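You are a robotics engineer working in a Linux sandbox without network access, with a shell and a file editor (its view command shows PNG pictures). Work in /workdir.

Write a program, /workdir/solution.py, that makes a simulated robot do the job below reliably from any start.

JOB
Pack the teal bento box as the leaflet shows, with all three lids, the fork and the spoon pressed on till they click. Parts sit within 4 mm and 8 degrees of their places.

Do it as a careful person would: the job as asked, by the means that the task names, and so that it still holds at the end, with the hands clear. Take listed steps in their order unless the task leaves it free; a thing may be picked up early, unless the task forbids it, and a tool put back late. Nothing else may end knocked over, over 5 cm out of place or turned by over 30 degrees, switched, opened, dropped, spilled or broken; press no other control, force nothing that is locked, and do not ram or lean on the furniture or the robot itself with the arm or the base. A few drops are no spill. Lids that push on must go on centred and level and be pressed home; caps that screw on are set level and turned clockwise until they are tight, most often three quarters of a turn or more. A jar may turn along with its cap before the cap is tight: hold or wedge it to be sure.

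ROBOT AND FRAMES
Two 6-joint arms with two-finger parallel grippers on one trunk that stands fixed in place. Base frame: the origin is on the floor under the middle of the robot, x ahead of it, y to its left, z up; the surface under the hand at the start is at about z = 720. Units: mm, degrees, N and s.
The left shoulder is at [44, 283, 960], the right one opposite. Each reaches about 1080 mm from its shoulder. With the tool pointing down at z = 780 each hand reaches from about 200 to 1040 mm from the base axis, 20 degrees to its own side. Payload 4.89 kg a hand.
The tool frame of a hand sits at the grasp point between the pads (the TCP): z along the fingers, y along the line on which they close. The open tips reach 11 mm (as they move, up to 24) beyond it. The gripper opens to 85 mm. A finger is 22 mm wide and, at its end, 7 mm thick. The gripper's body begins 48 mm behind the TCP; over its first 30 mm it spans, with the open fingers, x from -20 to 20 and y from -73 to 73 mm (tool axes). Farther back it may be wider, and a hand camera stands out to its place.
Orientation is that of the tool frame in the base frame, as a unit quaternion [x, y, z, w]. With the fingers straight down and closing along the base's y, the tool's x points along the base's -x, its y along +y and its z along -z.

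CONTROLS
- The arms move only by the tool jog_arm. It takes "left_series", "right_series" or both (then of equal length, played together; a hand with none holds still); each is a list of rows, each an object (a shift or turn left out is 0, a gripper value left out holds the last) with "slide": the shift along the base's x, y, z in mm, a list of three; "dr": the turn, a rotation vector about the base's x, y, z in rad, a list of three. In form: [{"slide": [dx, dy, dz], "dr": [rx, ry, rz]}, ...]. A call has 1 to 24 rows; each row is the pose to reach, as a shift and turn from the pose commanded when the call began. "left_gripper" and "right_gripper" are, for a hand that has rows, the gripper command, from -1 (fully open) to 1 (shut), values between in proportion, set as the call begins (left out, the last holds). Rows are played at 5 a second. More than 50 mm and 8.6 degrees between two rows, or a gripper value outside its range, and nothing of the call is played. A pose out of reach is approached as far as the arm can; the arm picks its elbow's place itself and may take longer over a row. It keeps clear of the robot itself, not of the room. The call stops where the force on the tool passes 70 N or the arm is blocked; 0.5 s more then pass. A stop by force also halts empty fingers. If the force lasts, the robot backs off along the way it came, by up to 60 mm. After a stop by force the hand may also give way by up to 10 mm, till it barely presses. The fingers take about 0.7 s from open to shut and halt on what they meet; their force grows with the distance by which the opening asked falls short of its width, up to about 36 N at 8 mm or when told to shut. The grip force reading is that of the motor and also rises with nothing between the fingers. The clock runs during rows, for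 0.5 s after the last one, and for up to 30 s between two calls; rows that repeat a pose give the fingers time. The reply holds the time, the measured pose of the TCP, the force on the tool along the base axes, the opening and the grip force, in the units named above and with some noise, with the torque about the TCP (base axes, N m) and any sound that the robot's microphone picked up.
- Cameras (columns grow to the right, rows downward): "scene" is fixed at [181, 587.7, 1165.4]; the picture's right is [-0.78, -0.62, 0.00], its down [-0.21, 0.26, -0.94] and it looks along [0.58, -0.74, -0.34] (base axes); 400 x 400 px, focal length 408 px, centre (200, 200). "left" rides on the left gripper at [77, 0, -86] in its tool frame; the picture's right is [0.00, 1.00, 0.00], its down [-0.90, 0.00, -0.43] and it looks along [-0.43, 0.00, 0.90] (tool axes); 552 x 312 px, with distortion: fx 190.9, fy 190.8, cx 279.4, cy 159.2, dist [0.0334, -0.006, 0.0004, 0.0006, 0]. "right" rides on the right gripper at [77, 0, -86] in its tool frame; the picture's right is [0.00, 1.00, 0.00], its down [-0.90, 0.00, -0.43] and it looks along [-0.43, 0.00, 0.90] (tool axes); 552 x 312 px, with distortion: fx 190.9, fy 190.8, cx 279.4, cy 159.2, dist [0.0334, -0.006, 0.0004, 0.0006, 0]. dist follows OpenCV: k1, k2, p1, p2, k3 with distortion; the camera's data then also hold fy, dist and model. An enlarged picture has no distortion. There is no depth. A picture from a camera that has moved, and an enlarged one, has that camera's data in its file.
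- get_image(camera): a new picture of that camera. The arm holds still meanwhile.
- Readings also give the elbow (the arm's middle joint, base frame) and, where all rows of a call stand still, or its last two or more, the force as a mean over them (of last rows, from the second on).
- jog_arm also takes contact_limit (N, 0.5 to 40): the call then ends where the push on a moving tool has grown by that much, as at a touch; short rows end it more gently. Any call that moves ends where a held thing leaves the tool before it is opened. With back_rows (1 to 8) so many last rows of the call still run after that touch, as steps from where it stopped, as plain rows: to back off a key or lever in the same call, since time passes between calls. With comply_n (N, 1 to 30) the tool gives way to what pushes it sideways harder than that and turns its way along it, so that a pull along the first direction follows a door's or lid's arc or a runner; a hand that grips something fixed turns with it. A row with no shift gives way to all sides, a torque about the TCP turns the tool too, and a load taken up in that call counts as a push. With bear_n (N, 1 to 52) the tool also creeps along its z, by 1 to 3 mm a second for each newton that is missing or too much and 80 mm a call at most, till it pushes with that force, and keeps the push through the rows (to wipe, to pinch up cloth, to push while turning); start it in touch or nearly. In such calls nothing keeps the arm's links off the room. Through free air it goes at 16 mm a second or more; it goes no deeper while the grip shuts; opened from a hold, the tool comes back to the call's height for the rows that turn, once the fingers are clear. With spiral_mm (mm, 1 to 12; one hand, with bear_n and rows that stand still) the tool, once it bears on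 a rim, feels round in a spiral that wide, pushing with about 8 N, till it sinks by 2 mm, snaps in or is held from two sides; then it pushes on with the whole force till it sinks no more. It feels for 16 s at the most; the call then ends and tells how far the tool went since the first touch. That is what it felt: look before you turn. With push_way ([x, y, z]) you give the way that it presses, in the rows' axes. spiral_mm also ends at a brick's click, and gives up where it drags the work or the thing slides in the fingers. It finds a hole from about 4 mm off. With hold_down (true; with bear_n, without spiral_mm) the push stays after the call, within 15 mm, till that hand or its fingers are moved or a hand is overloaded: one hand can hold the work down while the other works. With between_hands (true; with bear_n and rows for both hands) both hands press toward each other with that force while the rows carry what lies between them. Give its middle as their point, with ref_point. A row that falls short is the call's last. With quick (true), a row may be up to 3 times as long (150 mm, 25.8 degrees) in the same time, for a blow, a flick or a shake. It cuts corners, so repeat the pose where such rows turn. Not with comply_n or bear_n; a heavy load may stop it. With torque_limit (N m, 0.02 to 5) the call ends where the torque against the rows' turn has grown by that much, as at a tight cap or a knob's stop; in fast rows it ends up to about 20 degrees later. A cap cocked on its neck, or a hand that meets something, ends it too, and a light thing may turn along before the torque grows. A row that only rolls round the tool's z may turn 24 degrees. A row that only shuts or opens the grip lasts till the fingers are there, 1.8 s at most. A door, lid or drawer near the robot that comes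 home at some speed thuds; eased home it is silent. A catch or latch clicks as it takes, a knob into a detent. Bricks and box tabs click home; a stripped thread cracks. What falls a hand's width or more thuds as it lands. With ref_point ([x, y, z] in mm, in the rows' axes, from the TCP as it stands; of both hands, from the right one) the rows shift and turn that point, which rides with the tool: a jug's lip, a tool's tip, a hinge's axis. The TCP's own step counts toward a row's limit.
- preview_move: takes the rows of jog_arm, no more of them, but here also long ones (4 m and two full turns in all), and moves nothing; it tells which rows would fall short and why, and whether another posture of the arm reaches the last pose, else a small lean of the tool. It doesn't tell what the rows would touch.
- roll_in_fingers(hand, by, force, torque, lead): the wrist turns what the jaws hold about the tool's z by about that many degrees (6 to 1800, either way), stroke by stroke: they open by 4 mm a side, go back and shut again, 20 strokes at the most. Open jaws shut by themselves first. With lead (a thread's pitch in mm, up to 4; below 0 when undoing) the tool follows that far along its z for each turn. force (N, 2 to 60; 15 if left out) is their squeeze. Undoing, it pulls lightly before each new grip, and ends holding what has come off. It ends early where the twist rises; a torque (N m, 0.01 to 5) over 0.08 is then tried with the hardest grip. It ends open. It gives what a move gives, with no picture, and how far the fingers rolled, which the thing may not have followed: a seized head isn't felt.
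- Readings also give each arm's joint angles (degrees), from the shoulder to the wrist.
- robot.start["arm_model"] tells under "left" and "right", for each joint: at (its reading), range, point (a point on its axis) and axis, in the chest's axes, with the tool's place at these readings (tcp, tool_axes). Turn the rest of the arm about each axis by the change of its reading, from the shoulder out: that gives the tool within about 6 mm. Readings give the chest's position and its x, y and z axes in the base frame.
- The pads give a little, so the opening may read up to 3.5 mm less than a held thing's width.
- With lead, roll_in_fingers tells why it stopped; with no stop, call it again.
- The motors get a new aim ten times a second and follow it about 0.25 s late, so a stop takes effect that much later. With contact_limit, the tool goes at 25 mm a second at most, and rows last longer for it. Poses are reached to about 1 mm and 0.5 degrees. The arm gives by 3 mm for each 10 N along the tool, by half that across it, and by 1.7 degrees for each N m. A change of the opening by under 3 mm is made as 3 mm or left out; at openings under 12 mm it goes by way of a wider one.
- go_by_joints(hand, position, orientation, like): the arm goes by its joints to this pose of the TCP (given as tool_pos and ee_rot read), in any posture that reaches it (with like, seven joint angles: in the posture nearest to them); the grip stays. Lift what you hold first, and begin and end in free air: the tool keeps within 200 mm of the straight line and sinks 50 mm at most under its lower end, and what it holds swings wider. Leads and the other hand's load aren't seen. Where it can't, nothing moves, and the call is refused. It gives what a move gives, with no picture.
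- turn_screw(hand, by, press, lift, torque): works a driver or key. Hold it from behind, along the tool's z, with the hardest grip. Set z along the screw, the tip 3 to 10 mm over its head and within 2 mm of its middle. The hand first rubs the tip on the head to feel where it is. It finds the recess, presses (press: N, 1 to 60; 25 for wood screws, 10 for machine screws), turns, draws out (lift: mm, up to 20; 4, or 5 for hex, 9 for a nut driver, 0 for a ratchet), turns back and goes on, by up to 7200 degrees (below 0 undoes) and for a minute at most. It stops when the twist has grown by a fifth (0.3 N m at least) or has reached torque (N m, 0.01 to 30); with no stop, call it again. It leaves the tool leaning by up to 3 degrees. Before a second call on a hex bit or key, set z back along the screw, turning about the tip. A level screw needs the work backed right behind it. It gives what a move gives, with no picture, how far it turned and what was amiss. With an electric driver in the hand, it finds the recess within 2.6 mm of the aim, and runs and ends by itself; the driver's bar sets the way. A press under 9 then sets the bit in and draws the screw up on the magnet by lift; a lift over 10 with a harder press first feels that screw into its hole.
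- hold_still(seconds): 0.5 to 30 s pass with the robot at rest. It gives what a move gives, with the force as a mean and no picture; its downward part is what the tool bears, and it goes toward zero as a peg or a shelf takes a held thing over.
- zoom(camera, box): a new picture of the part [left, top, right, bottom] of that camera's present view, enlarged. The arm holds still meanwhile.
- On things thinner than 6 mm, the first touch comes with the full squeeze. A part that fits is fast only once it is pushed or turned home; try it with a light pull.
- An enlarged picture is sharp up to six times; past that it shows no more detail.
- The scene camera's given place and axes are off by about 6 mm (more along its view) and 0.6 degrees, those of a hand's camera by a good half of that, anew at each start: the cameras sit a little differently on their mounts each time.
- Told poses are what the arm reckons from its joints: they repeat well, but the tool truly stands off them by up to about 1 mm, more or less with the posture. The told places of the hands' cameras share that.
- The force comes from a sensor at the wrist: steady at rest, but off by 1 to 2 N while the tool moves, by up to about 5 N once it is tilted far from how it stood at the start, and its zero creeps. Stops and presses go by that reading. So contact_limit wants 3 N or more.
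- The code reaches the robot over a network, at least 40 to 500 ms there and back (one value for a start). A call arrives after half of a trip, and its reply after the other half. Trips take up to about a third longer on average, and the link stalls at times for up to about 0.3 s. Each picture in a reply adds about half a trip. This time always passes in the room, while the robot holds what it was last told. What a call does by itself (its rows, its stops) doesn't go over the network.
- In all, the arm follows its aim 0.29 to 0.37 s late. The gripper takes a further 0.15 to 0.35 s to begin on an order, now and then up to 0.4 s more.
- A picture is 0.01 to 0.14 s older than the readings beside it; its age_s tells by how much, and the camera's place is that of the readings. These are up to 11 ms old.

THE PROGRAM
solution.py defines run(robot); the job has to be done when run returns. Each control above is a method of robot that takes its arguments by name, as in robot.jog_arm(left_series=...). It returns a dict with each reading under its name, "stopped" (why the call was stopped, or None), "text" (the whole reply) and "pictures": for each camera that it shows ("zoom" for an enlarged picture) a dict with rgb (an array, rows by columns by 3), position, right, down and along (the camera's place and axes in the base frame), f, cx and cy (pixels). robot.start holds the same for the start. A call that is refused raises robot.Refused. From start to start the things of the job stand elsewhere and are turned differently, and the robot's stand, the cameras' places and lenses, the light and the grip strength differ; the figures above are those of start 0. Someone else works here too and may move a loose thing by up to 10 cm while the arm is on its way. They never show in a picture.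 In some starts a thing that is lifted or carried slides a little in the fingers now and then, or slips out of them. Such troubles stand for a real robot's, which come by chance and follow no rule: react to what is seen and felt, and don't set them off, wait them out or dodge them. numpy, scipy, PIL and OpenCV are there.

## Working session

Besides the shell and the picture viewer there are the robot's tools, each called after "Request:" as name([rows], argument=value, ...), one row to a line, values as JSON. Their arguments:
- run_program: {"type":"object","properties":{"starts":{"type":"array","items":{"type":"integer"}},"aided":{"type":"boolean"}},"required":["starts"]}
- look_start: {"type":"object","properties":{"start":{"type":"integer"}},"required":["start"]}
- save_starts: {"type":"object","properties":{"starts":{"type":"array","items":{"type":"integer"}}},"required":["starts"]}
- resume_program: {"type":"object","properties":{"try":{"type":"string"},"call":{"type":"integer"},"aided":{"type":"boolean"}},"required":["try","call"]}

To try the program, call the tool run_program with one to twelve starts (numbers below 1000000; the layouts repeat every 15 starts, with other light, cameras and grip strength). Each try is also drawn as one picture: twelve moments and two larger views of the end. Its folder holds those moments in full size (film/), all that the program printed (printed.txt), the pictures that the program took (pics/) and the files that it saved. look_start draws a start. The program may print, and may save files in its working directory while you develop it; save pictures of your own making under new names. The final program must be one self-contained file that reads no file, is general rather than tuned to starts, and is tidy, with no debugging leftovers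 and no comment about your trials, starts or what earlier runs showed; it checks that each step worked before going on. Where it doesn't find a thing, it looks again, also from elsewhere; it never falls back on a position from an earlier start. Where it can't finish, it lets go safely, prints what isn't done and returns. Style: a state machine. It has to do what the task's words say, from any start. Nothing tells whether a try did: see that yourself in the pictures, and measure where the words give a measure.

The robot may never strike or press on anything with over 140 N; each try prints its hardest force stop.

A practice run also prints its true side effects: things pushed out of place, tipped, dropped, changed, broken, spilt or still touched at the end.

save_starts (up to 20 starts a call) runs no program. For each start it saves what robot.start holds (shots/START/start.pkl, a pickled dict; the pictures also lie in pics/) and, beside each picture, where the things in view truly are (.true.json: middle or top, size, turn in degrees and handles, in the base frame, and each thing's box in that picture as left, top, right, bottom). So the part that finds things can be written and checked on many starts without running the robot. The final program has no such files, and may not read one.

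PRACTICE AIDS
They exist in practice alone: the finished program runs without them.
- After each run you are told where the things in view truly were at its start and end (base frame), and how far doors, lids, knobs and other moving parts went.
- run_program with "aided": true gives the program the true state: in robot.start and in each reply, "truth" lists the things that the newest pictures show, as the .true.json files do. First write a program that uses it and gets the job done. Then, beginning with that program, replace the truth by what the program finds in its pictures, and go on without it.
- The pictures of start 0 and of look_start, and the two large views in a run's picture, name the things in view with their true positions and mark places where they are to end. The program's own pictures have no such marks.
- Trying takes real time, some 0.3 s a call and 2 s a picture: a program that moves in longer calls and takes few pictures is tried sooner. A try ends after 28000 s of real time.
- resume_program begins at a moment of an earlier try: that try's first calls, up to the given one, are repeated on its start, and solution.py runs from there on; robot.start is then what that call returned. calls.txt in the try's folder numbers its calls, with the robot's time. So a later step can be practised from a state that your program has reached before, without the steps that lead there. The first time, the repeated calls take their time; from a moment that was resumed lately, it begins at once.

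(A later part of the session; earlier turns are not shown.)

```bash
cd /workdir && cat src/h_task.py | sed -n 1,360p
```

```text
# ---------------------------------------------------------------------------------------------
# The job
# ---------------------------------------------------------------------------------------------

@dataclass(eq=False)
class Step:
    """One part's place, given in the frame of the box or of the part of the `base` step.

    The part meets its seat `entry` mm above its place, and the jaws let go of it `short` mm above
    it. If it is then too high or has yet to click, the shut fingers press on its `spot` with `force`.
    """
    name: str
    kind: Kind
    offset: np.ndarray
    entry: float
    base: "Step" = None
    short: float = 0.0
    spot: tuple = None
    force: float = 15.0
    clicks: bool = False
    thing: Thing = None
    clicked: bool = False
    tries: int = 0
    fumbles: int = 0
    misses: int = 0
    pushes: int = 0
    leeway: float = 0.0


def leaflet_steps():
    """The steps in the leaflet's order. The back of the box is +x, and its left is +y."""
    def seated(name, kind, x, y):
        return Step(name, kind, shift(x * SEAT_X, y * SEAT_Y, FLOOR), 5)

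    dividers = [Step(name + " divider", DIVIDER, shift(0, y * SLOT_Y, FLOOR), 36, spot=(0, 0, 36))
                for name, y in (("right", -1), ("left", 1))]
    pots = [seated("pepper pot", PEPPER_POT, 1, -1), seated("tofu pot", TOFU_POT, -1, -1)]
    lids = [Step(one.name + "'s lid", POT_LID, shift(z=22), 6.5, one, 0, (0, 0, 9.5), 35, True) for one in pots]
    cups = [seated("carrot cup", CARROT_CUP, 1, 0), seated("broccoli cup", BROCCOLI_CUP, -1, 0)]
    wraps = [seated("back wrap", WRAP, 1, 1), seated("front wrap", WRAP, -1, 1)]
    picks = [Step(one.name + "'s pick", PICK, shift(z=4.2), 21, one, 8, (0, 0, 35), 5) for one in wraps]
    lid = Step("big lid", BIG_LID, shift(z=42.7) @ turn("z", 90), 5.5, None, 0, (0, 0, 35), 38, True)
    ice = Step("ice pack", ICE_PACK, shift(0, -TRAY_Y, 11), 6, lid)
    cutlery = [Step(kind.name, kind, shift(-1, y, 15), 10, lid, 0, (14, 0, 9.2), 35, True)
               for kind, y in ((FORK, FORK_Y), (SPOON, SPOON_Y))]
    return dividers + pots + lids + cups + wraps + picks + [lid, ice] + cutlery


SEARCH_ORDER = (BIG_LID, ICE_PACK, POT_LID, SPOON, CARROT_CUP, BROCCOLI_CUP, FORK, PEPPER_POT, TOFU_POT, DIVIDER,
                WRAP, PICK)
SURVEY_TARGETS = ((70, 110), (50, 340), (-160, 340), (-160, 110))
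SURVEY_EYES = ((0, 0, 390), (-120, 60, 330), (40, -110, 330), (-60, -40, 460))
# Where a part that does not enter its seat is tried next: along the pads, and the way they close.
RETRY_SHIFTS = ((0, 0), (0, 0), (0, 1.2), (0, -1.2), (1.3, 0.5), (-1.3, -0.5), (-0.5, 2.2), (0.5, -2.2))
PICK_RETRY_SHIFTS = ((0, 0), (1.5, 0), (-1.5, 0), (0, 1.3), (0, -1.3))
# From this cost on a part counts as hemmed in.
HARD = 20
# How far from its place the box may be slid for a while.
SLIDES = (25, 45, 70)
# How much nearer to the leaflet the hand may go each time that no way to a part is found.
LEEWAY = 15.0
MOST_TRIES, MOST_SETBACKS, MOST_SLIDES, MOST_TROUBLES = 24, 9, 10, 60


class Packer:
    """The state machine. Each state is a method that returns the next state, or None at the end.

    choose, plan, sight, grasp, carry, set_down, release, check, judge and press put one part in its place.
    survey, examine, make_room, push, slide_box, hand_over, put_aside and recover deal with parts gone astray.
    inspect looks over the box before it is shut, at the end and whenever something has been `upset`.
    """

    def __init__(self, robot):
        self.robot = robot
        self.hands = {side: Hand(robot, name) for side, name in ((1, "left"), (-1, "right"))}
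        self.hand = self.hands[-1]
        self.steps, self.things = leaflet_steps(), []
        self.blanks = {kind: [] for kind in SEARCH_ORDER}
        self.box = self.step = self.thing = self.move = self.examined = None
        self.surveys = self.troubles = self.setbacks = self.misses = self.presses = self.slides = 0
        self.inspected = self.upset = False
        self.chance = np.random.default_rng(0)

    def run(self):
        state = self.seek_box
        while state is not None and self.troubles < MOST_TROUBLES + 5:
            try:
                state = state()
            except Exception as trouble:
                print("Trouble:", trouble)
                self.troubles += 1
                state = self.recover
            for hand in self.hands.values():
                if hand.heard_click and self.step:
                    self.step.clicked = True
                hand.heard_click = False
        undone = [step.name for step in self.steps if step.thing is None]
        print("Not done: " + ", ".join(undone) if undone else "The box is packed.")

    # What the states share

    def terrain(self, *without):
        return Terrain(self.hand.board, self.box, [thing for thing in self.things if thing not in without])

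    def elbow_room(self, *without):
        """The terrain for planning where the hand is to feel its way. At need that is closer to the leaflet."""
        return Terrain(self.hand.board, self.box, [thing for thing in self.things if thing not in without], self.step.leeway)

    def others_than(self, thing):
        return [other for other in self.things if other is not thing and not other.vague]

    def next_step(self):
        return next((step for step in self.steps if step.thing is None), None)

    def home_of(self, step):
        return (step.base.thing.pose if step.base else self.box) @ step.offset

    def levels(self):
        """The heights that loose things rest on: the table, the board and the cutlery rests."""
        return [self.hand.board[2, 3] + level for level in (TABLE_Z - BOARD_Z, 0, 8)]

    def over_box(self, thing):
        return bool(np.all(np.abs(apply(inverse(self.box), thing.middle)[:2]) < (85, 120)))

    def retry_shifts(self):
        return PICK_RETRY_SHIFTS if self.thing.kind is PICK else RETRY_SHIFTS

    def wanted(self):
        """The parts to be moved next: those that lie loose in or on the box, else those that the step calls for."""
        loose = [thing for thing in self.things if not thing.packed]
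        return [thing for thing in loose if self.over_box(thing)] or [thing for thing in loose if thing.kind is self.step.kind]

    def box_top(self):
        """The big lid once it is on, else the box itself."""
        return next((thing for thing in self.things if thing.packed and thing.kind is BIG_LID), Thing(OPEN_BOX, self.box))

    def box_astray(self):
        return apart(self.box, self.hand.board) > 15

    def box_stands_at(self, pose):
        """Takes the box to stand at the pose, and what is packed to have gone along with it."""
        pose = shift(*pose[:2, 3], self.box[2, 3]) @ turn("z", heading(pose))
        change, self.box = pose @ inverse(self.box), pose
        for thing in self.things:
            if thing.packed:
                thing.pose = change @ thing.pose
        return change

    def follow_box(self, views):
        """Finds out whether the box has been pushed, and returns the change. Once it is shut, its lid tells."""
        lid = self.box_top()
        if lid.kind is OPEN_BOX:
            return self.box_stands_at(measure_box(self.box, views))
        found = fit(BIG_LID.outline, lid.pose, views, (8, 8, 0, 0, 0, 4), 8)
        return self.box_stands_at(found.pose @ inverse(lid.pose) @ self.box if found.match > 0.55 else self.box)

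    def follow(self, thing, views):
        """Finds out whether a loose thing has been nudged."""
        terrain = self.terrain(thing, self.thing)
        found = fit(thing.kind.outline, thing.pose, views, (10, 10, 0, 0, 0, 10), 12, terrain)
        if found.match > 0.6 and found.shown > 0.5:
            thing.pose = found.pose

    def errors_of(self, thing, step):
        """How far the thing is beside and above the step's place, and how far it is turned from it."""
        home = self.home_of(step)
        off = apply(inverse(home), thing.middle) - thing.kind.middle
        turned = min(np.linalg.norm(turn_between(pose, thing.pose)) for pose in alike(thing.kind, [home]))
        return math.hypot(*off[:2]), off[2], lean(thing.pose) if thing.kind.turns is ROUND else math.degrees(turned)

    def unpack(self, thing):
        """Counts the thing, and what sits on it, as loose again and in need of a new look."""
        for step in self.steps:
            if step.thing and (step.thing is thing or step.base and step.base.thing is None):
                step.thing.packed, step.thing.vague, step.thing = False, True, None

    def park(self, hand):
        home = shift(430, 450 * hand.side, 1030) @ DOWN
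        if distance(hand.pose, home) > 20:
            hand.travel(home, self.terrain())

    def reckon_for(self, hand):
        """Makes that hand the working one, and tells all poses as its joints would."""
        change, self.hand = hand.board @ inverse(self.hand.board), hand
        self.box = change @ self.box
        for thing in self.things:
            thing.pose = change @ thing.pose
        for move in filter(None, (self.move, self.move and self.move.onward)):
            move.place = change @ move.place

    def use(self, side):
        """Goes on with that side's hand, the other being out of its way."""
        self.park(self.hands[-side])
        self.reckon_for(self.hands[side])

    def look_over(self, tool, points, terrain, opening=None, sides=(1, 0)):
        """Pictures of the points from over the tool pose (0) and from a little to its side (1)."""
        hand, views = self.hand, []
        inward = np.sign(tool[:3, 1] @ (SHOULDER * (1, hand.side, 1) - tool[:3, 3]))
        away = (50 * inward * tool[:3, 1] - 25 * tool[:3, 0]) * (1, 1, 0) + 20 * UP
        for share in sides:
            over = hand.above(shift(*(share * away)) @ tool, terrain, opening or hand.width)
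            hand.travel(over if hand.held else hand.drawn_back(over, points), terrain, opening)
            views.append(hand.look_at(np.vstack([points, apply(hand.pose, hand.load)])))
        return views

    def look_around(self, spot, radius):
        """Pictures from four sides of all within the radius of the spot, by an empty hand."""
        self.use(-self.hand.side if self.hand.held else 1 if spot[1] > -40 else -1)
        terrain, views = self.terrain(), []
        for x, y in ((-1, -1), (-1, 1), (1, 1), (1, -1)):
            self.hand.peer(spot + (165 + radius / 2) * np.array([0.3 * x, 0.3 * y, 1]), spot, terrain)
            views.append(self.hand.look_at(spot + np.vstack([circle(radius, -15), circle(radius, 15)])))
        return views

    def begin(self, thing, move):
        """Takes a planned move in hand."""
        self.thing, self.move, thing.vague = thing, move, False
        self.setbacks = self.misses = self.presses = 0
        self.use(move.side)
        return self.grasp if thing is self.examined else self.sight

    # Getting to know the table

    def seek_box(self):
        for hand in self.hands.values():
            hand.slide(shift(430, 450 * hand.side, 1030) @ DOWN, 40, opening=FULLY_OPEN)
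        for x, y in product((640, 520, 740), (-80, 150, -300)):
            self.hand.slide(self.hand.within_reach(shift(x, y, 1080) @ DOWN, 20), 40)
            box = find_box(self.hand.picture(60, 60, 500, 309))
            if box is not None:
                self.box = self.hands[1].board = self.hands[-1].board = box
                return self.calibrate_cameras
        print("The teal box is not in sight.")
        return None

    def calibrate_cameras(self):
        for side in (-1, 1):
            self.use(side)
            hand, terrain, views = self.hand, self.terrain(), []
            for (x, y, z), roll, opening in (((-90, 0, 290), 0, 85), ((0, 90, 300), -80, 70), ((-60, 30, 420), 0, 55),
                                             ((-40, -60, 290), 80, 40), ((30, 20, 330), 155, 25)):
                hand.peer(self.box[:3, 3] + (x, y * side, z), self.box[:3, 3] + 40 * UP, terrain, roll * side, opening)
                views.append(hand.picture(130, 80, 430, 250))
            mount, found = calibrate(views, self.box)
            if found.match < 0.6:
                raise Blocked("the box's outline does not fit the pictures")
            hand.mount, hand.board, self.box = mount, found.pose, found.pose
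        return self.survey

    def survey(self):
        """Looks over the whole table for the loose parts, each time from other places."""
        views = []
        for side in (self.hand.side, -self.hand.side):
            self.use(side)
            hand, terrain = self.hand, self.terrain()
            for x, y in SURVEY_TARGETS:
                target = apply(hand.board, (x, y * side, 0))
                hand.peer(target + np.multiply(SURVEY_EYES[self.surveys % len(SURVEY_EYES)], (1, side, 1)), target, terrain)
                views.append(hand.picture(135, 78, 425, 242))
        self.follow_box(views)
        known = [thing for thing in self.others_than(None) if thing.packed or still_there(thing, views, self.terrain(thing))]
        table = TableMap(views, self.hand.board, self.box, known)
        needed = [step.kind for step in self.steps]
        for kind in SEARCH_ORDER:
            if table.count(kind) < needed.count(kind):
                table.find(kind, needed.count(kind) - table.count(kind))
        for kind, blanks in self.blanks.items():
            if table.count(kind) < needed.count(kind):
                if not (table.find(kind, 1, kind is not DIVIDER, blanks) or table.guess(kind, blanks)):
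                    blanks.clear()
        for thing in table.things if self.surveys else ():
            same = [old for old in self.things if old.kind is thing.kind and np.linalg.norm(old.middle - thing.middle) < 7]
            thing.pose, thing.vague = (same[0].pose, same[0].vague) if same else (thing.pose, True)
        self.things, self.surveys = table.things, self.surveys + 1
        return self.choose

    def examine(self):
        """Finds out how a part lies that has been moved or has fallen."""
        thing = self.thing
        views = self.look_around(thing.middle, thing.kind.radius + 35)
        others = self.others_than(thing)
        for other in others:
            if not other.packed and np.linalg.norm(other.middle - thing.middle) < thing.kind.radius + 35:
                self.follow(other, views)
        views = [without_lookalikes(view, thing.kind, others, True) for view in views]
        homes = [self.home_of(self.step)] if thing.kind is self.step.kind else []
        hints = [home for home in homes if np.linalg.norm(apply(home, thing.kind.middle) - thing.middle) < 25]
        found = search_pose(thing.kind, thing.middle, views, Terrain(self.hand.board, self.box, others), self.levels(), hints)
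        if found is None:
            self.blanks[thing.kind].append(thing.middle)
            self.things.remove(thing)
            return self.survey
        thing.pose, thing.vague, thing.afar, self.examined, self.presses = found.pose, False, False, thing, 0
        return self.judge

    def inspect(self):
        """Makes sure that what has been packed is still in its place, and the box too, unless it hems a part in there."""
        views = self.look_around(self.box[:3, 3] + 35 * UP, 135)
        self.follow_box(views)
        for step in self.steps:
            if step.thing and not still_there(step.thing, views, self.terrain(step.thing)):
                self.unpack(step.thing)
        self.inspected, self.upset = True, False
        home = self.hand.board
        if self.box_astray() and not any(
                thing.vague or self.cost_with_box_at(home, thing) > self.cost_with_box_at(self.box, thing) + 3
                for thing in self.beside_box(home, 45)) and self.plan_box(home):
            return self.slide_box
        pending = self.step and self.step is self.next_step() and self.examined and self.examined is self.thing
        return self.judge if pending else self.choose

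    def realign(self):
        """Has the free hand see whether a part that did not enter its seat has pushed the box."""
        views = self.look_around(self.box[:3, 3] + 35 * UP, 135)
        self.move.place = self.follow_box(views) @ self.move.place
        self.use(self.move.side)
        return self.carry

    # Packing one part

    def choose(self):
        """Takes the next step in hand, and sees to it that all is known that it needs."""
        step = self.step = self.next_step()
        if step is None:
            return self.finish if self.inspected else self.inspect
        if step.tries >= MOST_TRIES or self.troubles >= MOST_TROUBLES:
            return self.finish
        wanted = self.wanted()
        self.thing = max(wanted, key=lambda thing: (thing.vague, thing.kind is step.kind), default=None)
        due = self.upset or not self.inspected and (step.kind is BIG_LID or self.box_astray())
        if wanted and not self.thing.vague and due:
            return self.inspect
        step.tries += 1
        return self.survey if not wanted else self.examine if self.thing.vague else self.plan

    def plan(self):
        """Picks the part, the hand and the grasp. A part that cannot go to its place is first brought into the open."""
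        step, wanted = self.step, self.wanted()
        place = self.home_of(step) @ shift(z=step.short)
        moves = {thing: plan_move(thing.kind, thing.pose, place, self.elbow_room(thing))
                 for thing in wanted if thing.kind is step.kind}
        if not any(moves.values()):
            moves = {thing: plan_aside(thing.kind, thing.pose, self.elbow_room(thing)) for thing in wanted
                     if self.over_box(thing) or room_around(thing.kind, thing.pose, self.terrain(thing)).min() < 40}
        self.move = cheapest(moves.values())
        if self.move:
            self.thing = next(thing for thing in moves if moves[thing] is self.move)
        easy = self.move and self.move.room > 1.5 and not step.fumbles
        if self.thing.afar and not (easy and self.move.cost < HARD):
            return self.examine
        return self.begin(self.thing, self.move) if easy else self.make_room

    def sight(self):
        """Measures the part from close by."""
        thing, move = self.thing, self.move
        views = self.look_over(thing.pose @ move.grasp, apply(thing.pose, 1.2 * thing.kind.shell), self.terrain(),
                               jaw_opening(move.width + 36))
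```

```bash
cd /workdir && cat src/h_task.py | sed -n 361,710p
```

```text
        terrain = self.terrain(thing)
        found = measure(thing.kind, thing.pose, views, terrain, self.levels())
        if not believable(thing.kind, found, views, terrain):
            self.things.remove(thing)
            return self.survey
        if wrong_way_up(thing.kind, found.pose, views):
            return self.examine
        before, thing.pose, thing.afar = thing.pose @ move.grasp, found.pose, False
        tools = np.array([before, thing.pose @ move.grasp])
        cost, room = rate_poses(move.side, tools, move.width + TAKING_GAP, self.elbow_room(thing))
        move.room, self.examined = room[1], thing
        return self.grasp if cost[1] < cost[0] + 6 else self.choose

    def grasp(self):
        hand, thing, move = self.hand, self.thing, self.move
        tool, opening = thing.pose @ move.grasp, jaw_opening(move.width + TAKING_GAP + move.room)
        self.examined, self.inspected, self.step.clicked = None, False, False
        if not (hand.come_down(tool, self.terrain(), opening, move.sink) and hand.take(thing, move)):
            self.step.fumbles += 1
            raise Blocked("the fingers did not get hold of the " + thing.kind.name)
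        if self.over_box(thing):
            hand.rise(70)
        return self.carry

    def carry(self):
        """Brings the part over its place, and measures both it and what it goes onto."""
        hand, thing, move, held = self.hand, self.thing, self.move, self.hand.held
        terrain = self.terrain(thing)
        for side in (0, 1):
            view, = self.look_over(move.place @ inverse(held.pose), apply(move.place, 1.3 * thing.kind.shell), terrain, sides=(side,))
            found = measure_held(thing.kind, held.pose, move.width, view, self.others_than(thing))
            if found.match > (0.5 if side else 0.7):
                held.pose = found.pose
                break
        if found.match < 0.3 and not hand.grips(thing.kind, move.width):
            raise Blocked("the " + thing.kind.name + " is no longer in the hand")
        if move.onward:
            return self.hand_over
        base = self.step.base and self.step.base.thing
        if base and base.kind is not BIG_LID and not move.staged:
            for solid in thing.kind.solids:
                view.hide(apply(view.tool @ held.pose, solid), 2.0)
            found = fit(base.kind.outline, base.pose, [view], (1, 1, 0, 0, 0, 0.3), 2.4, self.terrain(thing, base))
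            if found.match > 0.6 and found.shown > 0.2:
                move.place, base.pose = found.pose @ inverse(base.pose) @ move.place, found.pose
        as_held = [replace(move, cost=0, grasp=inverse(held.pose))]
        setting = plan_setting(as_held, [move.place], terrain) or plan_setting(as_held, alike(thing.kind, [move.place]), terrain)
        slip = move.grasp @ held.pose
        if setting is None and (np.linalg.norm(apply(slip, thing.kind.middle) - thing.kind.middle) > 6 or lean(slip) > 8):
            self.setbacks += 3
            raise Blocked("the " + thing.kind.name + " has slid too far in the fingers")
        self.move = setting or move
        return self.set_down

    def set_down(self):
        """Lowers the part into its seat."""
        hand, step, kind, staged = self.hand, self.step, self.thing.kind, self.move.staged
        terrain = self.terrain(self.thing)
        tool, shifts = self.move.place @ inverse(hand.held.pose), self.retry_shifts()
        along, across = shifts[0 if staged else step.misses % len(shifts)]
        tool = shift(*(along * np.cross(tool[:3, 1], UP) + across * tool[:3, 1])[:2]) @ tool
        hand.travel(hand.above(tool, terrain, hand.width), terrain)
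        if kind is DIVIDER and not staged:
            tool = self.thread_in(tool)
        elif hand.feel_to(shift(z=3 if staged else 3 + step.entry - step.short) @ tool) > (8 if staged else 3):
            raise self.miss("met something on its way down")
        gently = staged or kind.give or kind is PICK
        high = hand.push_down(tool, 5 if gently else 8, not gently)
        if high > min(0.75 * (step.entry - step.short), 4 if kind is PICK else np.inf) and not (staged or hand.heard_click):
            raise self.miss("did not enter its seat")
        return self.release

    def miss(self, how):
        """Counts a miss. A divider may have swung in the fingers then, which the camera, seeing it edge on, cannot tell."""
        self.step.misses += not self.move.staged
        self.misses += len(RETRY_SHIFTS) if self.thing.kind is DIVIDER else 1
        return Blocked("the " + self.thing.kind.name + " " + how)

    def thread_in(self, tool):
        """A divider is nearly as long as the box is wide: it passes the rim askew and is then turned square."""
        hand, held, free, length = self.hand, self.hand.held.pose, self.hand.force, self.move.place[:3, 0]
        square = shift(z=RIM - FLOOR - 4) @ tool
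        askew = max((square @ held @ turn("z", about) @ inverse(held) for about in (22, -22)),
                    key=lambda pose: min(spare_reach(hand.side, pose), ROLL_LIMIT - abs(roll_of(hand.side, pose))))
        hand.slide(shift(z=9) @ askew)
        if hand.feel_to(askew) > 3:
            raise self.miss("met something on its way down")
        hand.play(rows_between(askew, square, 9) + [square])
        push = (hand.force - free) @ length
        return shift(*(0.7 * np.sign(push) * (abs(push) > 1.5) * length)) @ shift(*(hand.pose - square)[:2, 3]) @ tool

    def release(self):
        hand, thing = self.hand, self.thing
        thing.pose = hand.pose @ hand.held.pose
        room = rate_poses(hand.side, hand.pose[None], self.move.width + LEAVING_GAP, self.terrain(thing))[1][0]
        hand.let_go(jaw_opening(self.move.width + LEAVING_GAP + max(room, 0)))
        hand.rise(HOVER)
        return self.check

    def check(self):
        """Measures the part where it was let go."""
        hand, thing = self.hand, self.thing
        views = self.look_over(shift(z=-HOVER) @ hand.pose, apply(thing.pose, 1.2 * thing.kind.shell), self.terrain(),
                               jaw_opening(thing.kind.rests[0].holds[0].width + 36), (0, 1))
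        levels = self.levels() if self.move and self.move.staged else [self.home_of(self.step)[2, 3]]
        found = measure(thing.kind, thing.pose, views, self.terrain(thing), levels)
        if not believable(thing.kind, found, views, self.terrain(thing)):
            thing.vague = True
            return self.examine
        thing.pose, self.examined = found.pose, thing
        return self.judge

    def judge(self):
        """Decides from the part's measured pose whether it is home, is to be pressed or is to be taken up again."""
        thing, step = self.thing, self.step
        if thing.kind is not step.kind:
            return self.choose
        aside, high, turned = self.errors_of(thing, step)
        if thing.kind is BIG_LID and step.clicked and abs(high) < 3.5 and turned < 45 and lean(thing.pose) < 3:
            self.box_stands_at(thing.pose @ inverse(step.offset))
            aside = turned = 0
        if step.clicks and step.clicked:
            home = aside < 8 and abs(high) < 6 and turned < 10
        else:
            home = math.hypot(aside, high) < 3.2 and high < 2.5 and turned < 5
            home &= not step.clicks or (self.presses == 2 and step.tries > 4)
        if home:
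            step.thing, thing.packed = thing, True
            self.upset |= aside > 1.5 and not (step.base or self.inspected)
        elif step.spot and self.presses < 2 and aside < 3 and -4 < high < step.entry + 2 and turned < 10:
            return self.press
        elif self.over_box(thing):
            self.upset = not self.inspected
        return self.choose

    def press(self):
        """Presses the part home with the shut fingers."""
        thing, step = self.thing, self.step
        depth = max(self.errors_of(thing, step)[1], 0)
        for side in (self.hand.side, -self.hand.side):
            self.use(side)
            tool = plan_press(apply(thing.pose, step.spot) - depth * UP, side, self.terrain(thing))
            if tool is not None:
                hand, self.presses, self.inspected = self.hand, self.presses + 1, False
                self.move = self.examined = None
                hand.travel(hand.above(shift(z=depth) @ tool, self.terrain(), 0), self.terrain(), 0)
                hand.feel_to(shift(z=depth + 3) @ tool)
                thing.pose = shift(z=np.clip(hand.push_down(tool, step.force), 0, depth) - depth) @ thing.pose
                hand.rise(HOVER)
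                return self.check
        return self.choose

    # Putting things right

    def hand_over(self):
        """The other hand takes the part over, coming in along its own fingers."""
        giver, taker, thing, move = self.hand, self.hands[-self.hand.side], self.thing, self.move
        terrain, opening = self.terrain(thing), jaw_opening(move.onward.width + PASSING_GAP)
        giver.travel(move.place @ inverse(giver.held.pose), terrain)
        thing.pose = giver.pose @ giver.held.pose
        self.reckon_for(taker)
        try:
            tool = thing.pose @ move.onward.grasp
            taker.travel(tool @ shift(z=-100), terrain, opening)
            taker.slide(tool @ shift(z=-30))
            taken = taker.feel_to(tool) < 3 and taker.take(thing, move.onward, 3.5)
        finally:
            if taker.held:
                self.move, idle, opening = move.onward, giver, jaw_opening(move.width + PASSING_GAP)
            else:
                self.reckon_for(giver)
                idle = taker
            idle.let_go(opening)
            idle.slide(idle.pose @ shift(z=-100))
            self.park(idle)
        if not taken:
            raise Blocked("the other hand did not get hold of the " + thing.kind.name)
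        return self.carry

    def make_room(self):
        """Frees a part that is hard to get at: the box or the neighbours in its way are moved, or it is pushed."""
        thing, step = self.thing, self.step
        easier = min(taking_cost(thing.kind, thing.pose, self.elbow_room(thing)) - 3, HARD)
        if thing in self.beside_box(self.box, 45):
            places = [shift(*way) @ self.hand.board for far in SLIDES for way in circle(far, 0, 8)]
            costs = [self.cost_with_box_at(place, thing) if self.clear_for_box(place) else np.inf for place in places]
            for index in np.argsort(costs + np.repeat(SLIDES, 8) / 8):
                if costs[index] < easier and self.plan_box(places[index]):
                    return self.slide_box
        blocking = self.in_the_way(easier)
        push = None if blocking else self.next_push()
        if push and push.cost < easier and step.pushes < 2 + step.fumbles:
            self.move = push
            return self.push
        for other in blocking or ([] if self.move else self.neighbours(25)):
            move = other.shifts < 2 and plan_aside(other.kind, other.pose, self.terrain(other))
            if move:
                self.unpack(other)
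                other.shifts += 1
                return self.begin(other, move)
        push = self.next_push() if blocking else push
        if self.move and not (push and step.fumbles > 2 + 2 * step.pushes):
            return self.begin(thing, self.move)
        if push is None or push.cost == np.inf:
            step.leeway = min(step.leeway + LEEWAY, 3 * LEEWAY)
        self.move, thing.vague = push, push is None
        return self.push if push else self.survey

    def next_push(self):
        """A push for the part, or None. If pushes fail, they begin ever nearer to it, and last on it unless it would dent."""
        thing, terrain, best = self.thing, self.elbow_room(self.thing), None
        for run_up in np.roll(RUN_UPS, -max(self.step.pushes - 1, 0)):
            crowded = self.elbow_room() if run_up > 5 or thing.kind is WRAP else terrain
            best = cheapest([best, plan_push(thing.kind, thing.pose, run_up, terrain, crowded, self.chance)])
            if best and best.cost < np.inf:
                break
        return best

    def neighbours(self, reach):
        """The things within reach of the part that can be moved, the nearest first."""
        thing = self.thing
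        fast = [step.base.thing for step in self.steps if step.base and step.thing]
        fast += [step.thing for step in self.steps if step.clicks or step.kind is DIVIDER]
        gaps = {other: cdist(apply(thing.pose, thing.kind.skin), apply(other.pose, other.kind.skin)).min()
                for other in self.others_than(thing) if other not in fast and (self.over_box(thing) or not other.packed)}
        return sorted((other for other in gaps if gaps[other] < reach), key=gaps.get)

    def in_the_way(self, easier):
        """The neighbours without which it costs less than `easier` to take the part."""
        def cost_without(others):
            return taking_cost(self.thing.kind, self.thing.pose, self.elbow_room(self.thing, *others))

        near = self.neighbours(60)
        for other in near[::-1]:
            rest = [one for one in near if one is not other]
            near = rest if cost_without(rest) < easier else near
        return near if cost_without(near) < easier else []

    def beside_box(self, place, reach):
        """The loose things outside the box that it would come within reach of at the place."""
        return [thing for thing in self.things if not thing.packed and not self.over_box(thing) and np.any(np.all(
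            np.abs(apply(inverse(place) @ thing.pose, thing.kind.skin)[:, :2]) < OPEN_BOX.points[:, :2].max(axis=0) + reach, axis=1))]

    def cost_with_box_at(self, place, thing):
        others = [Thing(other.kind, place @ inverse(self.box) @ other.pose) if other.packed else other
                  for other in self.things if other is not thing]
        return taking_cost(thing.kind, thing.pose, Terrain(self.hand.board, place, others, self.step.leeway if self.step else 0.0))

    def clear_for_box(self, place):
        """Whether the box would stay on the board at the place, and meet no loose thing or fixture there."""
        x, y, _ = apply(inverse(self.hand.board), place[:3, 3])
        return self.slides < MOST_SLIDES and -50 < x < 42 and abs(y) < 90 and not self.beside_box(place, 5)

    def plan_box(self, place):
        """Plans the move that slides the box to the place; tells whether there is one."""
        top = self.box_top()
        terrain = Terrain(self.hand.board, shift(z=-RIM) @ self.box, [thing for thing in self.things if thing is not top])
        move = self.clear_for_box(place) and plan_slide(top, place @ inverse(self.box) @ top.pose, terrain)
        self.move = move or self.move
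        return bool(move)

    def slide_box(self):
        """Takes the box by a wall or by its lid's handle and slides it along the board."""
        self.use(self.move.side)
        hand, move, top = self.hand, self.move, self.box_top()
        opening = jaw_opening(move.width + TAKING_GAP + move.room)
        self.slides, self.examined = self.slides + 1, None
        for thing in self.beside_box(self.box, 6):
            thing.vague = True
        try:
            if hand.come_down(top.pose @ move.grasp, self.terrain(), opening) and hand.take(top, move):
                start = hand.pose
                hand.slide(move.place @ inverse(top.pose) @ start, 4.0, contact_limit=20)
                self.box_stands_at(hand.pose @ inverse(start) @ self.box)
        finally:
            hand.let_go(opening)
        hand.rise(HOVER)
        return self.inspect

    def push(self):
        """Comes down beside the part, or as far down its edge as the fingers get, and pushes it along."""
        self.use(self.move.side)
        hand, thing, move, terrain = self.hand, self.thing, self.move, self.terrain()
        tool, way = thing.pose @ move.grasp, (move.place - thing.pose)[:3, 3]
        self.step.pushes += 1
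        self.examined, self.inspected, self.upset, thing.vague = None, False, True, True
        hand.travel(hand.above(tool, terrain, move.width), terrain, move.width)
        if hand.feel_to(shift(z=-move.sink) @ tool) < 2 + move.sink + move.room:
            start = hand.pose
            hand.play(rows_between(start, shift(*way) @ start, 12), contact_limit=8)
            thing.pose = shift(*(0.6 * distance(start, hand.pose) * unit(way))) @ thing.pose
            hand.slide(shift(*(-3 * unit(way))) @ hand.pose)
        hand.rise(HOVER)
        return self.examine

    def put_aside(self):
        """Brings the held part to a free spot, so that it can be taken anew."""
        hand, kind, terrain = self.hand, self.thing.kind, self.terrain(self.thing)
        as_held = [replace(self.move, cost=0, grasp=inverse(hand.held.pose), staged=True, onward=None)]
        for pose in [rest.pose for rest in kind.rests] + [hand.pose @ hand.held.pose]:
            spots = staging_places(kind, pose, terrain)
            move = spots and plan_setting(as_held, alike(kind, spots), terrain)
            if move:
                self.move = move
                return self.carry
        hand.feel_to(shift(z=-120) @ hand.pose)
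        return self.release

    def still_held(self):
        """Whether the hand has its part. A soft one is pinched too lightly to be felt for sure, so it is looked for."""
        hand, held = self.hand, self.hand.held
        if held is None or hand.grips(held.kind, self.move.width):
            return held is not None
        if not held.kind.give:
            return False
        view = hand.look_at(apply(hand.pose, hand.load))
        return measure_held(held.kind, held.pose, self.move.width, view, self.others_than(self.thing)).match > 0.55

    def recover(self):
        """Draws the hand back. What it still holds is tried again; else the table is surveyed anew."""
        if not all(hand.mount.any() for hand in self.hands.values()):
            return self.seek_box if self.troubles < 8 else None
        self.upset = True
        if self.hands[-self.hand.side].held:
            self.hand.rise(HOVER)
            self.use(-self.hand.side)
        hand = self.hand
        hand.play([hand.pose] * 2)
        self.setbacks += 1
        if hand.held and self.setbacks > MOST_SETBACKS + 4:
            hand.feel_to(shift(z=-120) @ hand.pose)
            return self.release
        hand.rise(HOVER / 2 if hand.held else HOVER)
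        if self.still_held():
            hopeful = self.misses < len(self.retry_shifts()) and self.setbacks < MOST_SETBACKS and self.troubles < MOST_TROUBLES
            return self.put_aside if not hopeful else self.realign if self.misses and not self.move.staged else self.carry
        if hand.held:
            hand.let_go(jaw_opening(self.move.width + TAKING_GAP + 4))
        if self.thing in self.things and not self.thing.packed:
            self.things.remove(self.thing)
        return self.survey if self.troubles < MOST_TROUBLES else self.finish

    def finish(self):
        for hand in self.hands.values():
            self.park(hand)
        return None


def run(robot):
    Packer(robot).run()
```

```bash
cd /workdir && p(){ echo "--- $1:$2"; sed -n "$(($2-2)),$(($2+2))p" src/$1; }; p b_robot.py 96; p d_parts.py 183; p e_plan.py 51; p e_plan.py 116; p e_plan.py 201; p e_plan.py 245; p e_plan.py 252; p e_plan.py 352; p f_hand.py 35; p g_find.py 146; p g_find.py 178; p g_find.py 229; p g_find.py 279; sed -n 1,30p src/a_head.py
```

```text
--- b_robot.py:96
                         block(np.linspace(-7.5, 7.5, 6), (inner + 10, inner + 13), (tip - 6.5,))])
    knuckle = np.vstack([block(np.linspace(-14, 14, 5), (inner + 7.5,), (tip - 44.5, tip - 54)),
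                         block((-8, 0, 8), (inner + 17,), (tip - 48,)), block((-9, 0, 9), (inner + 26.5,), (tip - 50, tip - 59))])
    groups = [(np.vstack([pad, backing]) * (1, side, 1), 0) for side in (1, -1)]
    groups += [(knuckle * (1, side, 1), 5.6) for side in (1, -1)]
--- d_parts.py:183
             Rest(OVERTURNED, [Hold(13, 1.2, 8, (13, -7, 34, -19, 46, 57))])]
    axis = head[:, 1].max()
    rests += [Rest(turn("x", about), [Hold(9.2, axis + low, axis + 5, (13, -7, 34, -19, 46, 57)) for low in (-3, 0.5)]) for about in (90, -90)]
    return Kind(name, Outline((colour,), [handle, head]), rests)

--- e_plan.py:51
        ground = [block((-1500, 1500), (-1500, 1500), (TABLE_Z - BOARD_Z,)), block(*BOARD, (0,))]
        neighbours = [block((-400, 600), (side * 520, side * 1200), (120,)) for side in (1, -1)]
        leaflet = [apply(shift(x=157 + leeway) @ turn("z", about), block((0.55 * low, 400), (leeway - 255, 255 - leeway), (high,)))
                   for low, high in zip(LEAFLET_STEPS, LEAFLET_STEPS[1:]) for about in (7, -7)]
        bodies = [apply(board, body) for body in ground + neighbours + fixtures()]
--- e_plan.py:116
                @ jaw_pose(hold.width, hold.low, hold.top, tilt),
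                hold.cost + math.hypot(station - hold.stations[0], offset[0]) / min(kind.radius / 6, 15))
               for station, roll, about, offset, tilt in product(hold.stations, hold.rolls, hold.turns, hold.offsets, hold.tilts)]
    return [np.array(column) for column in zip(*options)]

--- e_plan.py:201
def plan_slide(thing, place, terrain):
    """The best move that takes hold of the thing and slides it to a place close by, or None."""
    return cheapest(replace(move, place=place) for side in (1, -1) for moves in takings(thing.kind, thing.pose, side, terrain)
                    for move in moves if spare_reach(side, shift(z=HOVER) @ place @ move.grasp) > 10)

--- e_plan.py:245
            fitting = np.argwhere((cosines > -0.45) & (cosines < 0.55))
            pairs = ((firsts[one], seconds[other]) for one, other in fitting[np.argsort(costs[tuple(fitting.T)])[:5000]])
            moves += [plan_meeting(kind, *pair, terrain) for pair in islice((pair for pair in pairs if hands_clear(*pair)), 4)]
    return cheapest(moves)

--- e_plan.py:252
def fingertips(turns, rolls=(0,), opening=0):
    """Tool poses, turned, tilted and rolled, in which the tips of the shut fingers, or of one finger, stand on the origin."""
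    half, middle = (3.5, opening / 2 + 3.5) if opening else (7, 0)
    return np.array([shift(z=half * abs(math.sin(math.radians(roll)))) @ turn("z", about) @ turn("x", roll)
                     @ jaw_pose(opening, 0, 0.2, tilt) @ shift(y=middle) for about, tilt, roll in product(turns, TILTS[:9], rolls)])
--- e_plan.py:352
    grid = block(np.arange(front + edge, back - edge, 12), np.arange(right + edge, left - edge, 12), (0,))
    grid = apply(terrain.board, grid[np.any(np.abs(grid[:, :2]) > OPEN_BOX.points[:, :2].max(axis=0) + edge, axis=1)])
    places, remoteness = [], 0.005 * np.abs(grid[:, 1]) + 0.03 * np.maximum(terrain.board[0, 3] + front + ROLLING_WAY - grid[:, 0], 0)
    for rest in rests:
        footprint = np.unique((apply(rest, kind.shell) * (1, 1, 0)).round(1), axis=0)
--- f_hand.py:35

    def listen(self, reply):
        self.heard_click |= any(word in sound for sound in re.findall("heard:.*", reply["text"]) for word in ("snap", "click"))

    @property
--- g_find.py:146
        similar = thing.kind is kind or view.sample(colours - 0.4, pixels) @ view.sample(view.clear, pixels) > 0
        similar |= streaked and (kind, thing.kind) == (BROCCOLI_CUP, DIVIDER)
        if (similar or streaked and (kind, thing.kind) == (PICK, WRAP)) and view.depth(thing.middle) > thing.kind.radius + 20:
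            before = masked.clear.copy()
            for body in thing.bodies():
--- g_find.py:178
        blob = ((view.mask(*self.kind.outline.colours) > 0.5) & (view.clear > 0)).astype(np.uint8)
        blob = cv2.morphologyEx(blob, cv2.MORPH_OPEN, np.ones((3, 3)))
        _, labels, stats, middles = cv2.connectedComponentsWithStats(cv2.morphologyEx(blob, cv2.MORPH_CLOSE, np.ones((5, 5))))
        areas = stats[:, cv2.CC_STAT_AREA] / scale ** 2
        areas *= np.linalg.norm(middles - view.project(spot), axis=1) / scale < self.kind.radius + 30
--- g_find.py:229
        crowd = crowd[np.argsort(self.misfit(crowd))[:60]]
        for size in np.geomspace(7, 0.4, 16):
            brood = np.stack([crowd] + [strewn(crowd, size, min(2.2 * size, 70 * size / self.kind.radius)) for _ in range(24)])
            misfits = self.misfit(brood.reshape(-1, 4, 4)).reshape(brood.shape[:2])
            crowd = brood[misfits.argmin(axis=0), np.arange(len(crowd))]
--- g_find.py:279
    fits = [measure(kind, start, views, terrain, levels, 4.0) for start in starts]
    misfits = likeness.misfit(np.array([one.pose for one in hinted + fits]))
    scores = [one.match - misfit / 8 + 0.02 * one.pose[2, 2] - 0.6 * wrong_way_up(kind, one.pose, views) + 0.2 * (number < len(hinted))
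              for number, (one, misfit) in enumerate(zip(hinted + fits, misfits))]
    best = int(np.argmax(scores))
"""Packs the teal bento box as its leaflet shows.

The program is a state machine (class Packer). Parts are found by colour and measured by fitting
their outlines in the hand cameras' pictures. Lengths are in mm, angles in degrees.
"""
import math
import re
from copy import copy
from dataclasses import dataclass, replace
from functools import cache
from itertools import islice, product

import cv2
import numpy as np
from scipy.spatial import ConvexHull
from scipy.spatial.distance import cdist
from scipy.spatial.transform import Rotation

# ---------------------------------------------------------------------------------------------
# Poses: 4 x 4 matrices
# ---------------------------------------------------------------------------------------------

UP = np.array([0.0, 0.0, 1.0])


def unit(vectors):
    return vectors / (np.linalg.norm(vectors, axis=-1, keepdims=True) + 1e-12)


def pose_of(position=(0, 0, 0), rotation=np.eye(3)):
```

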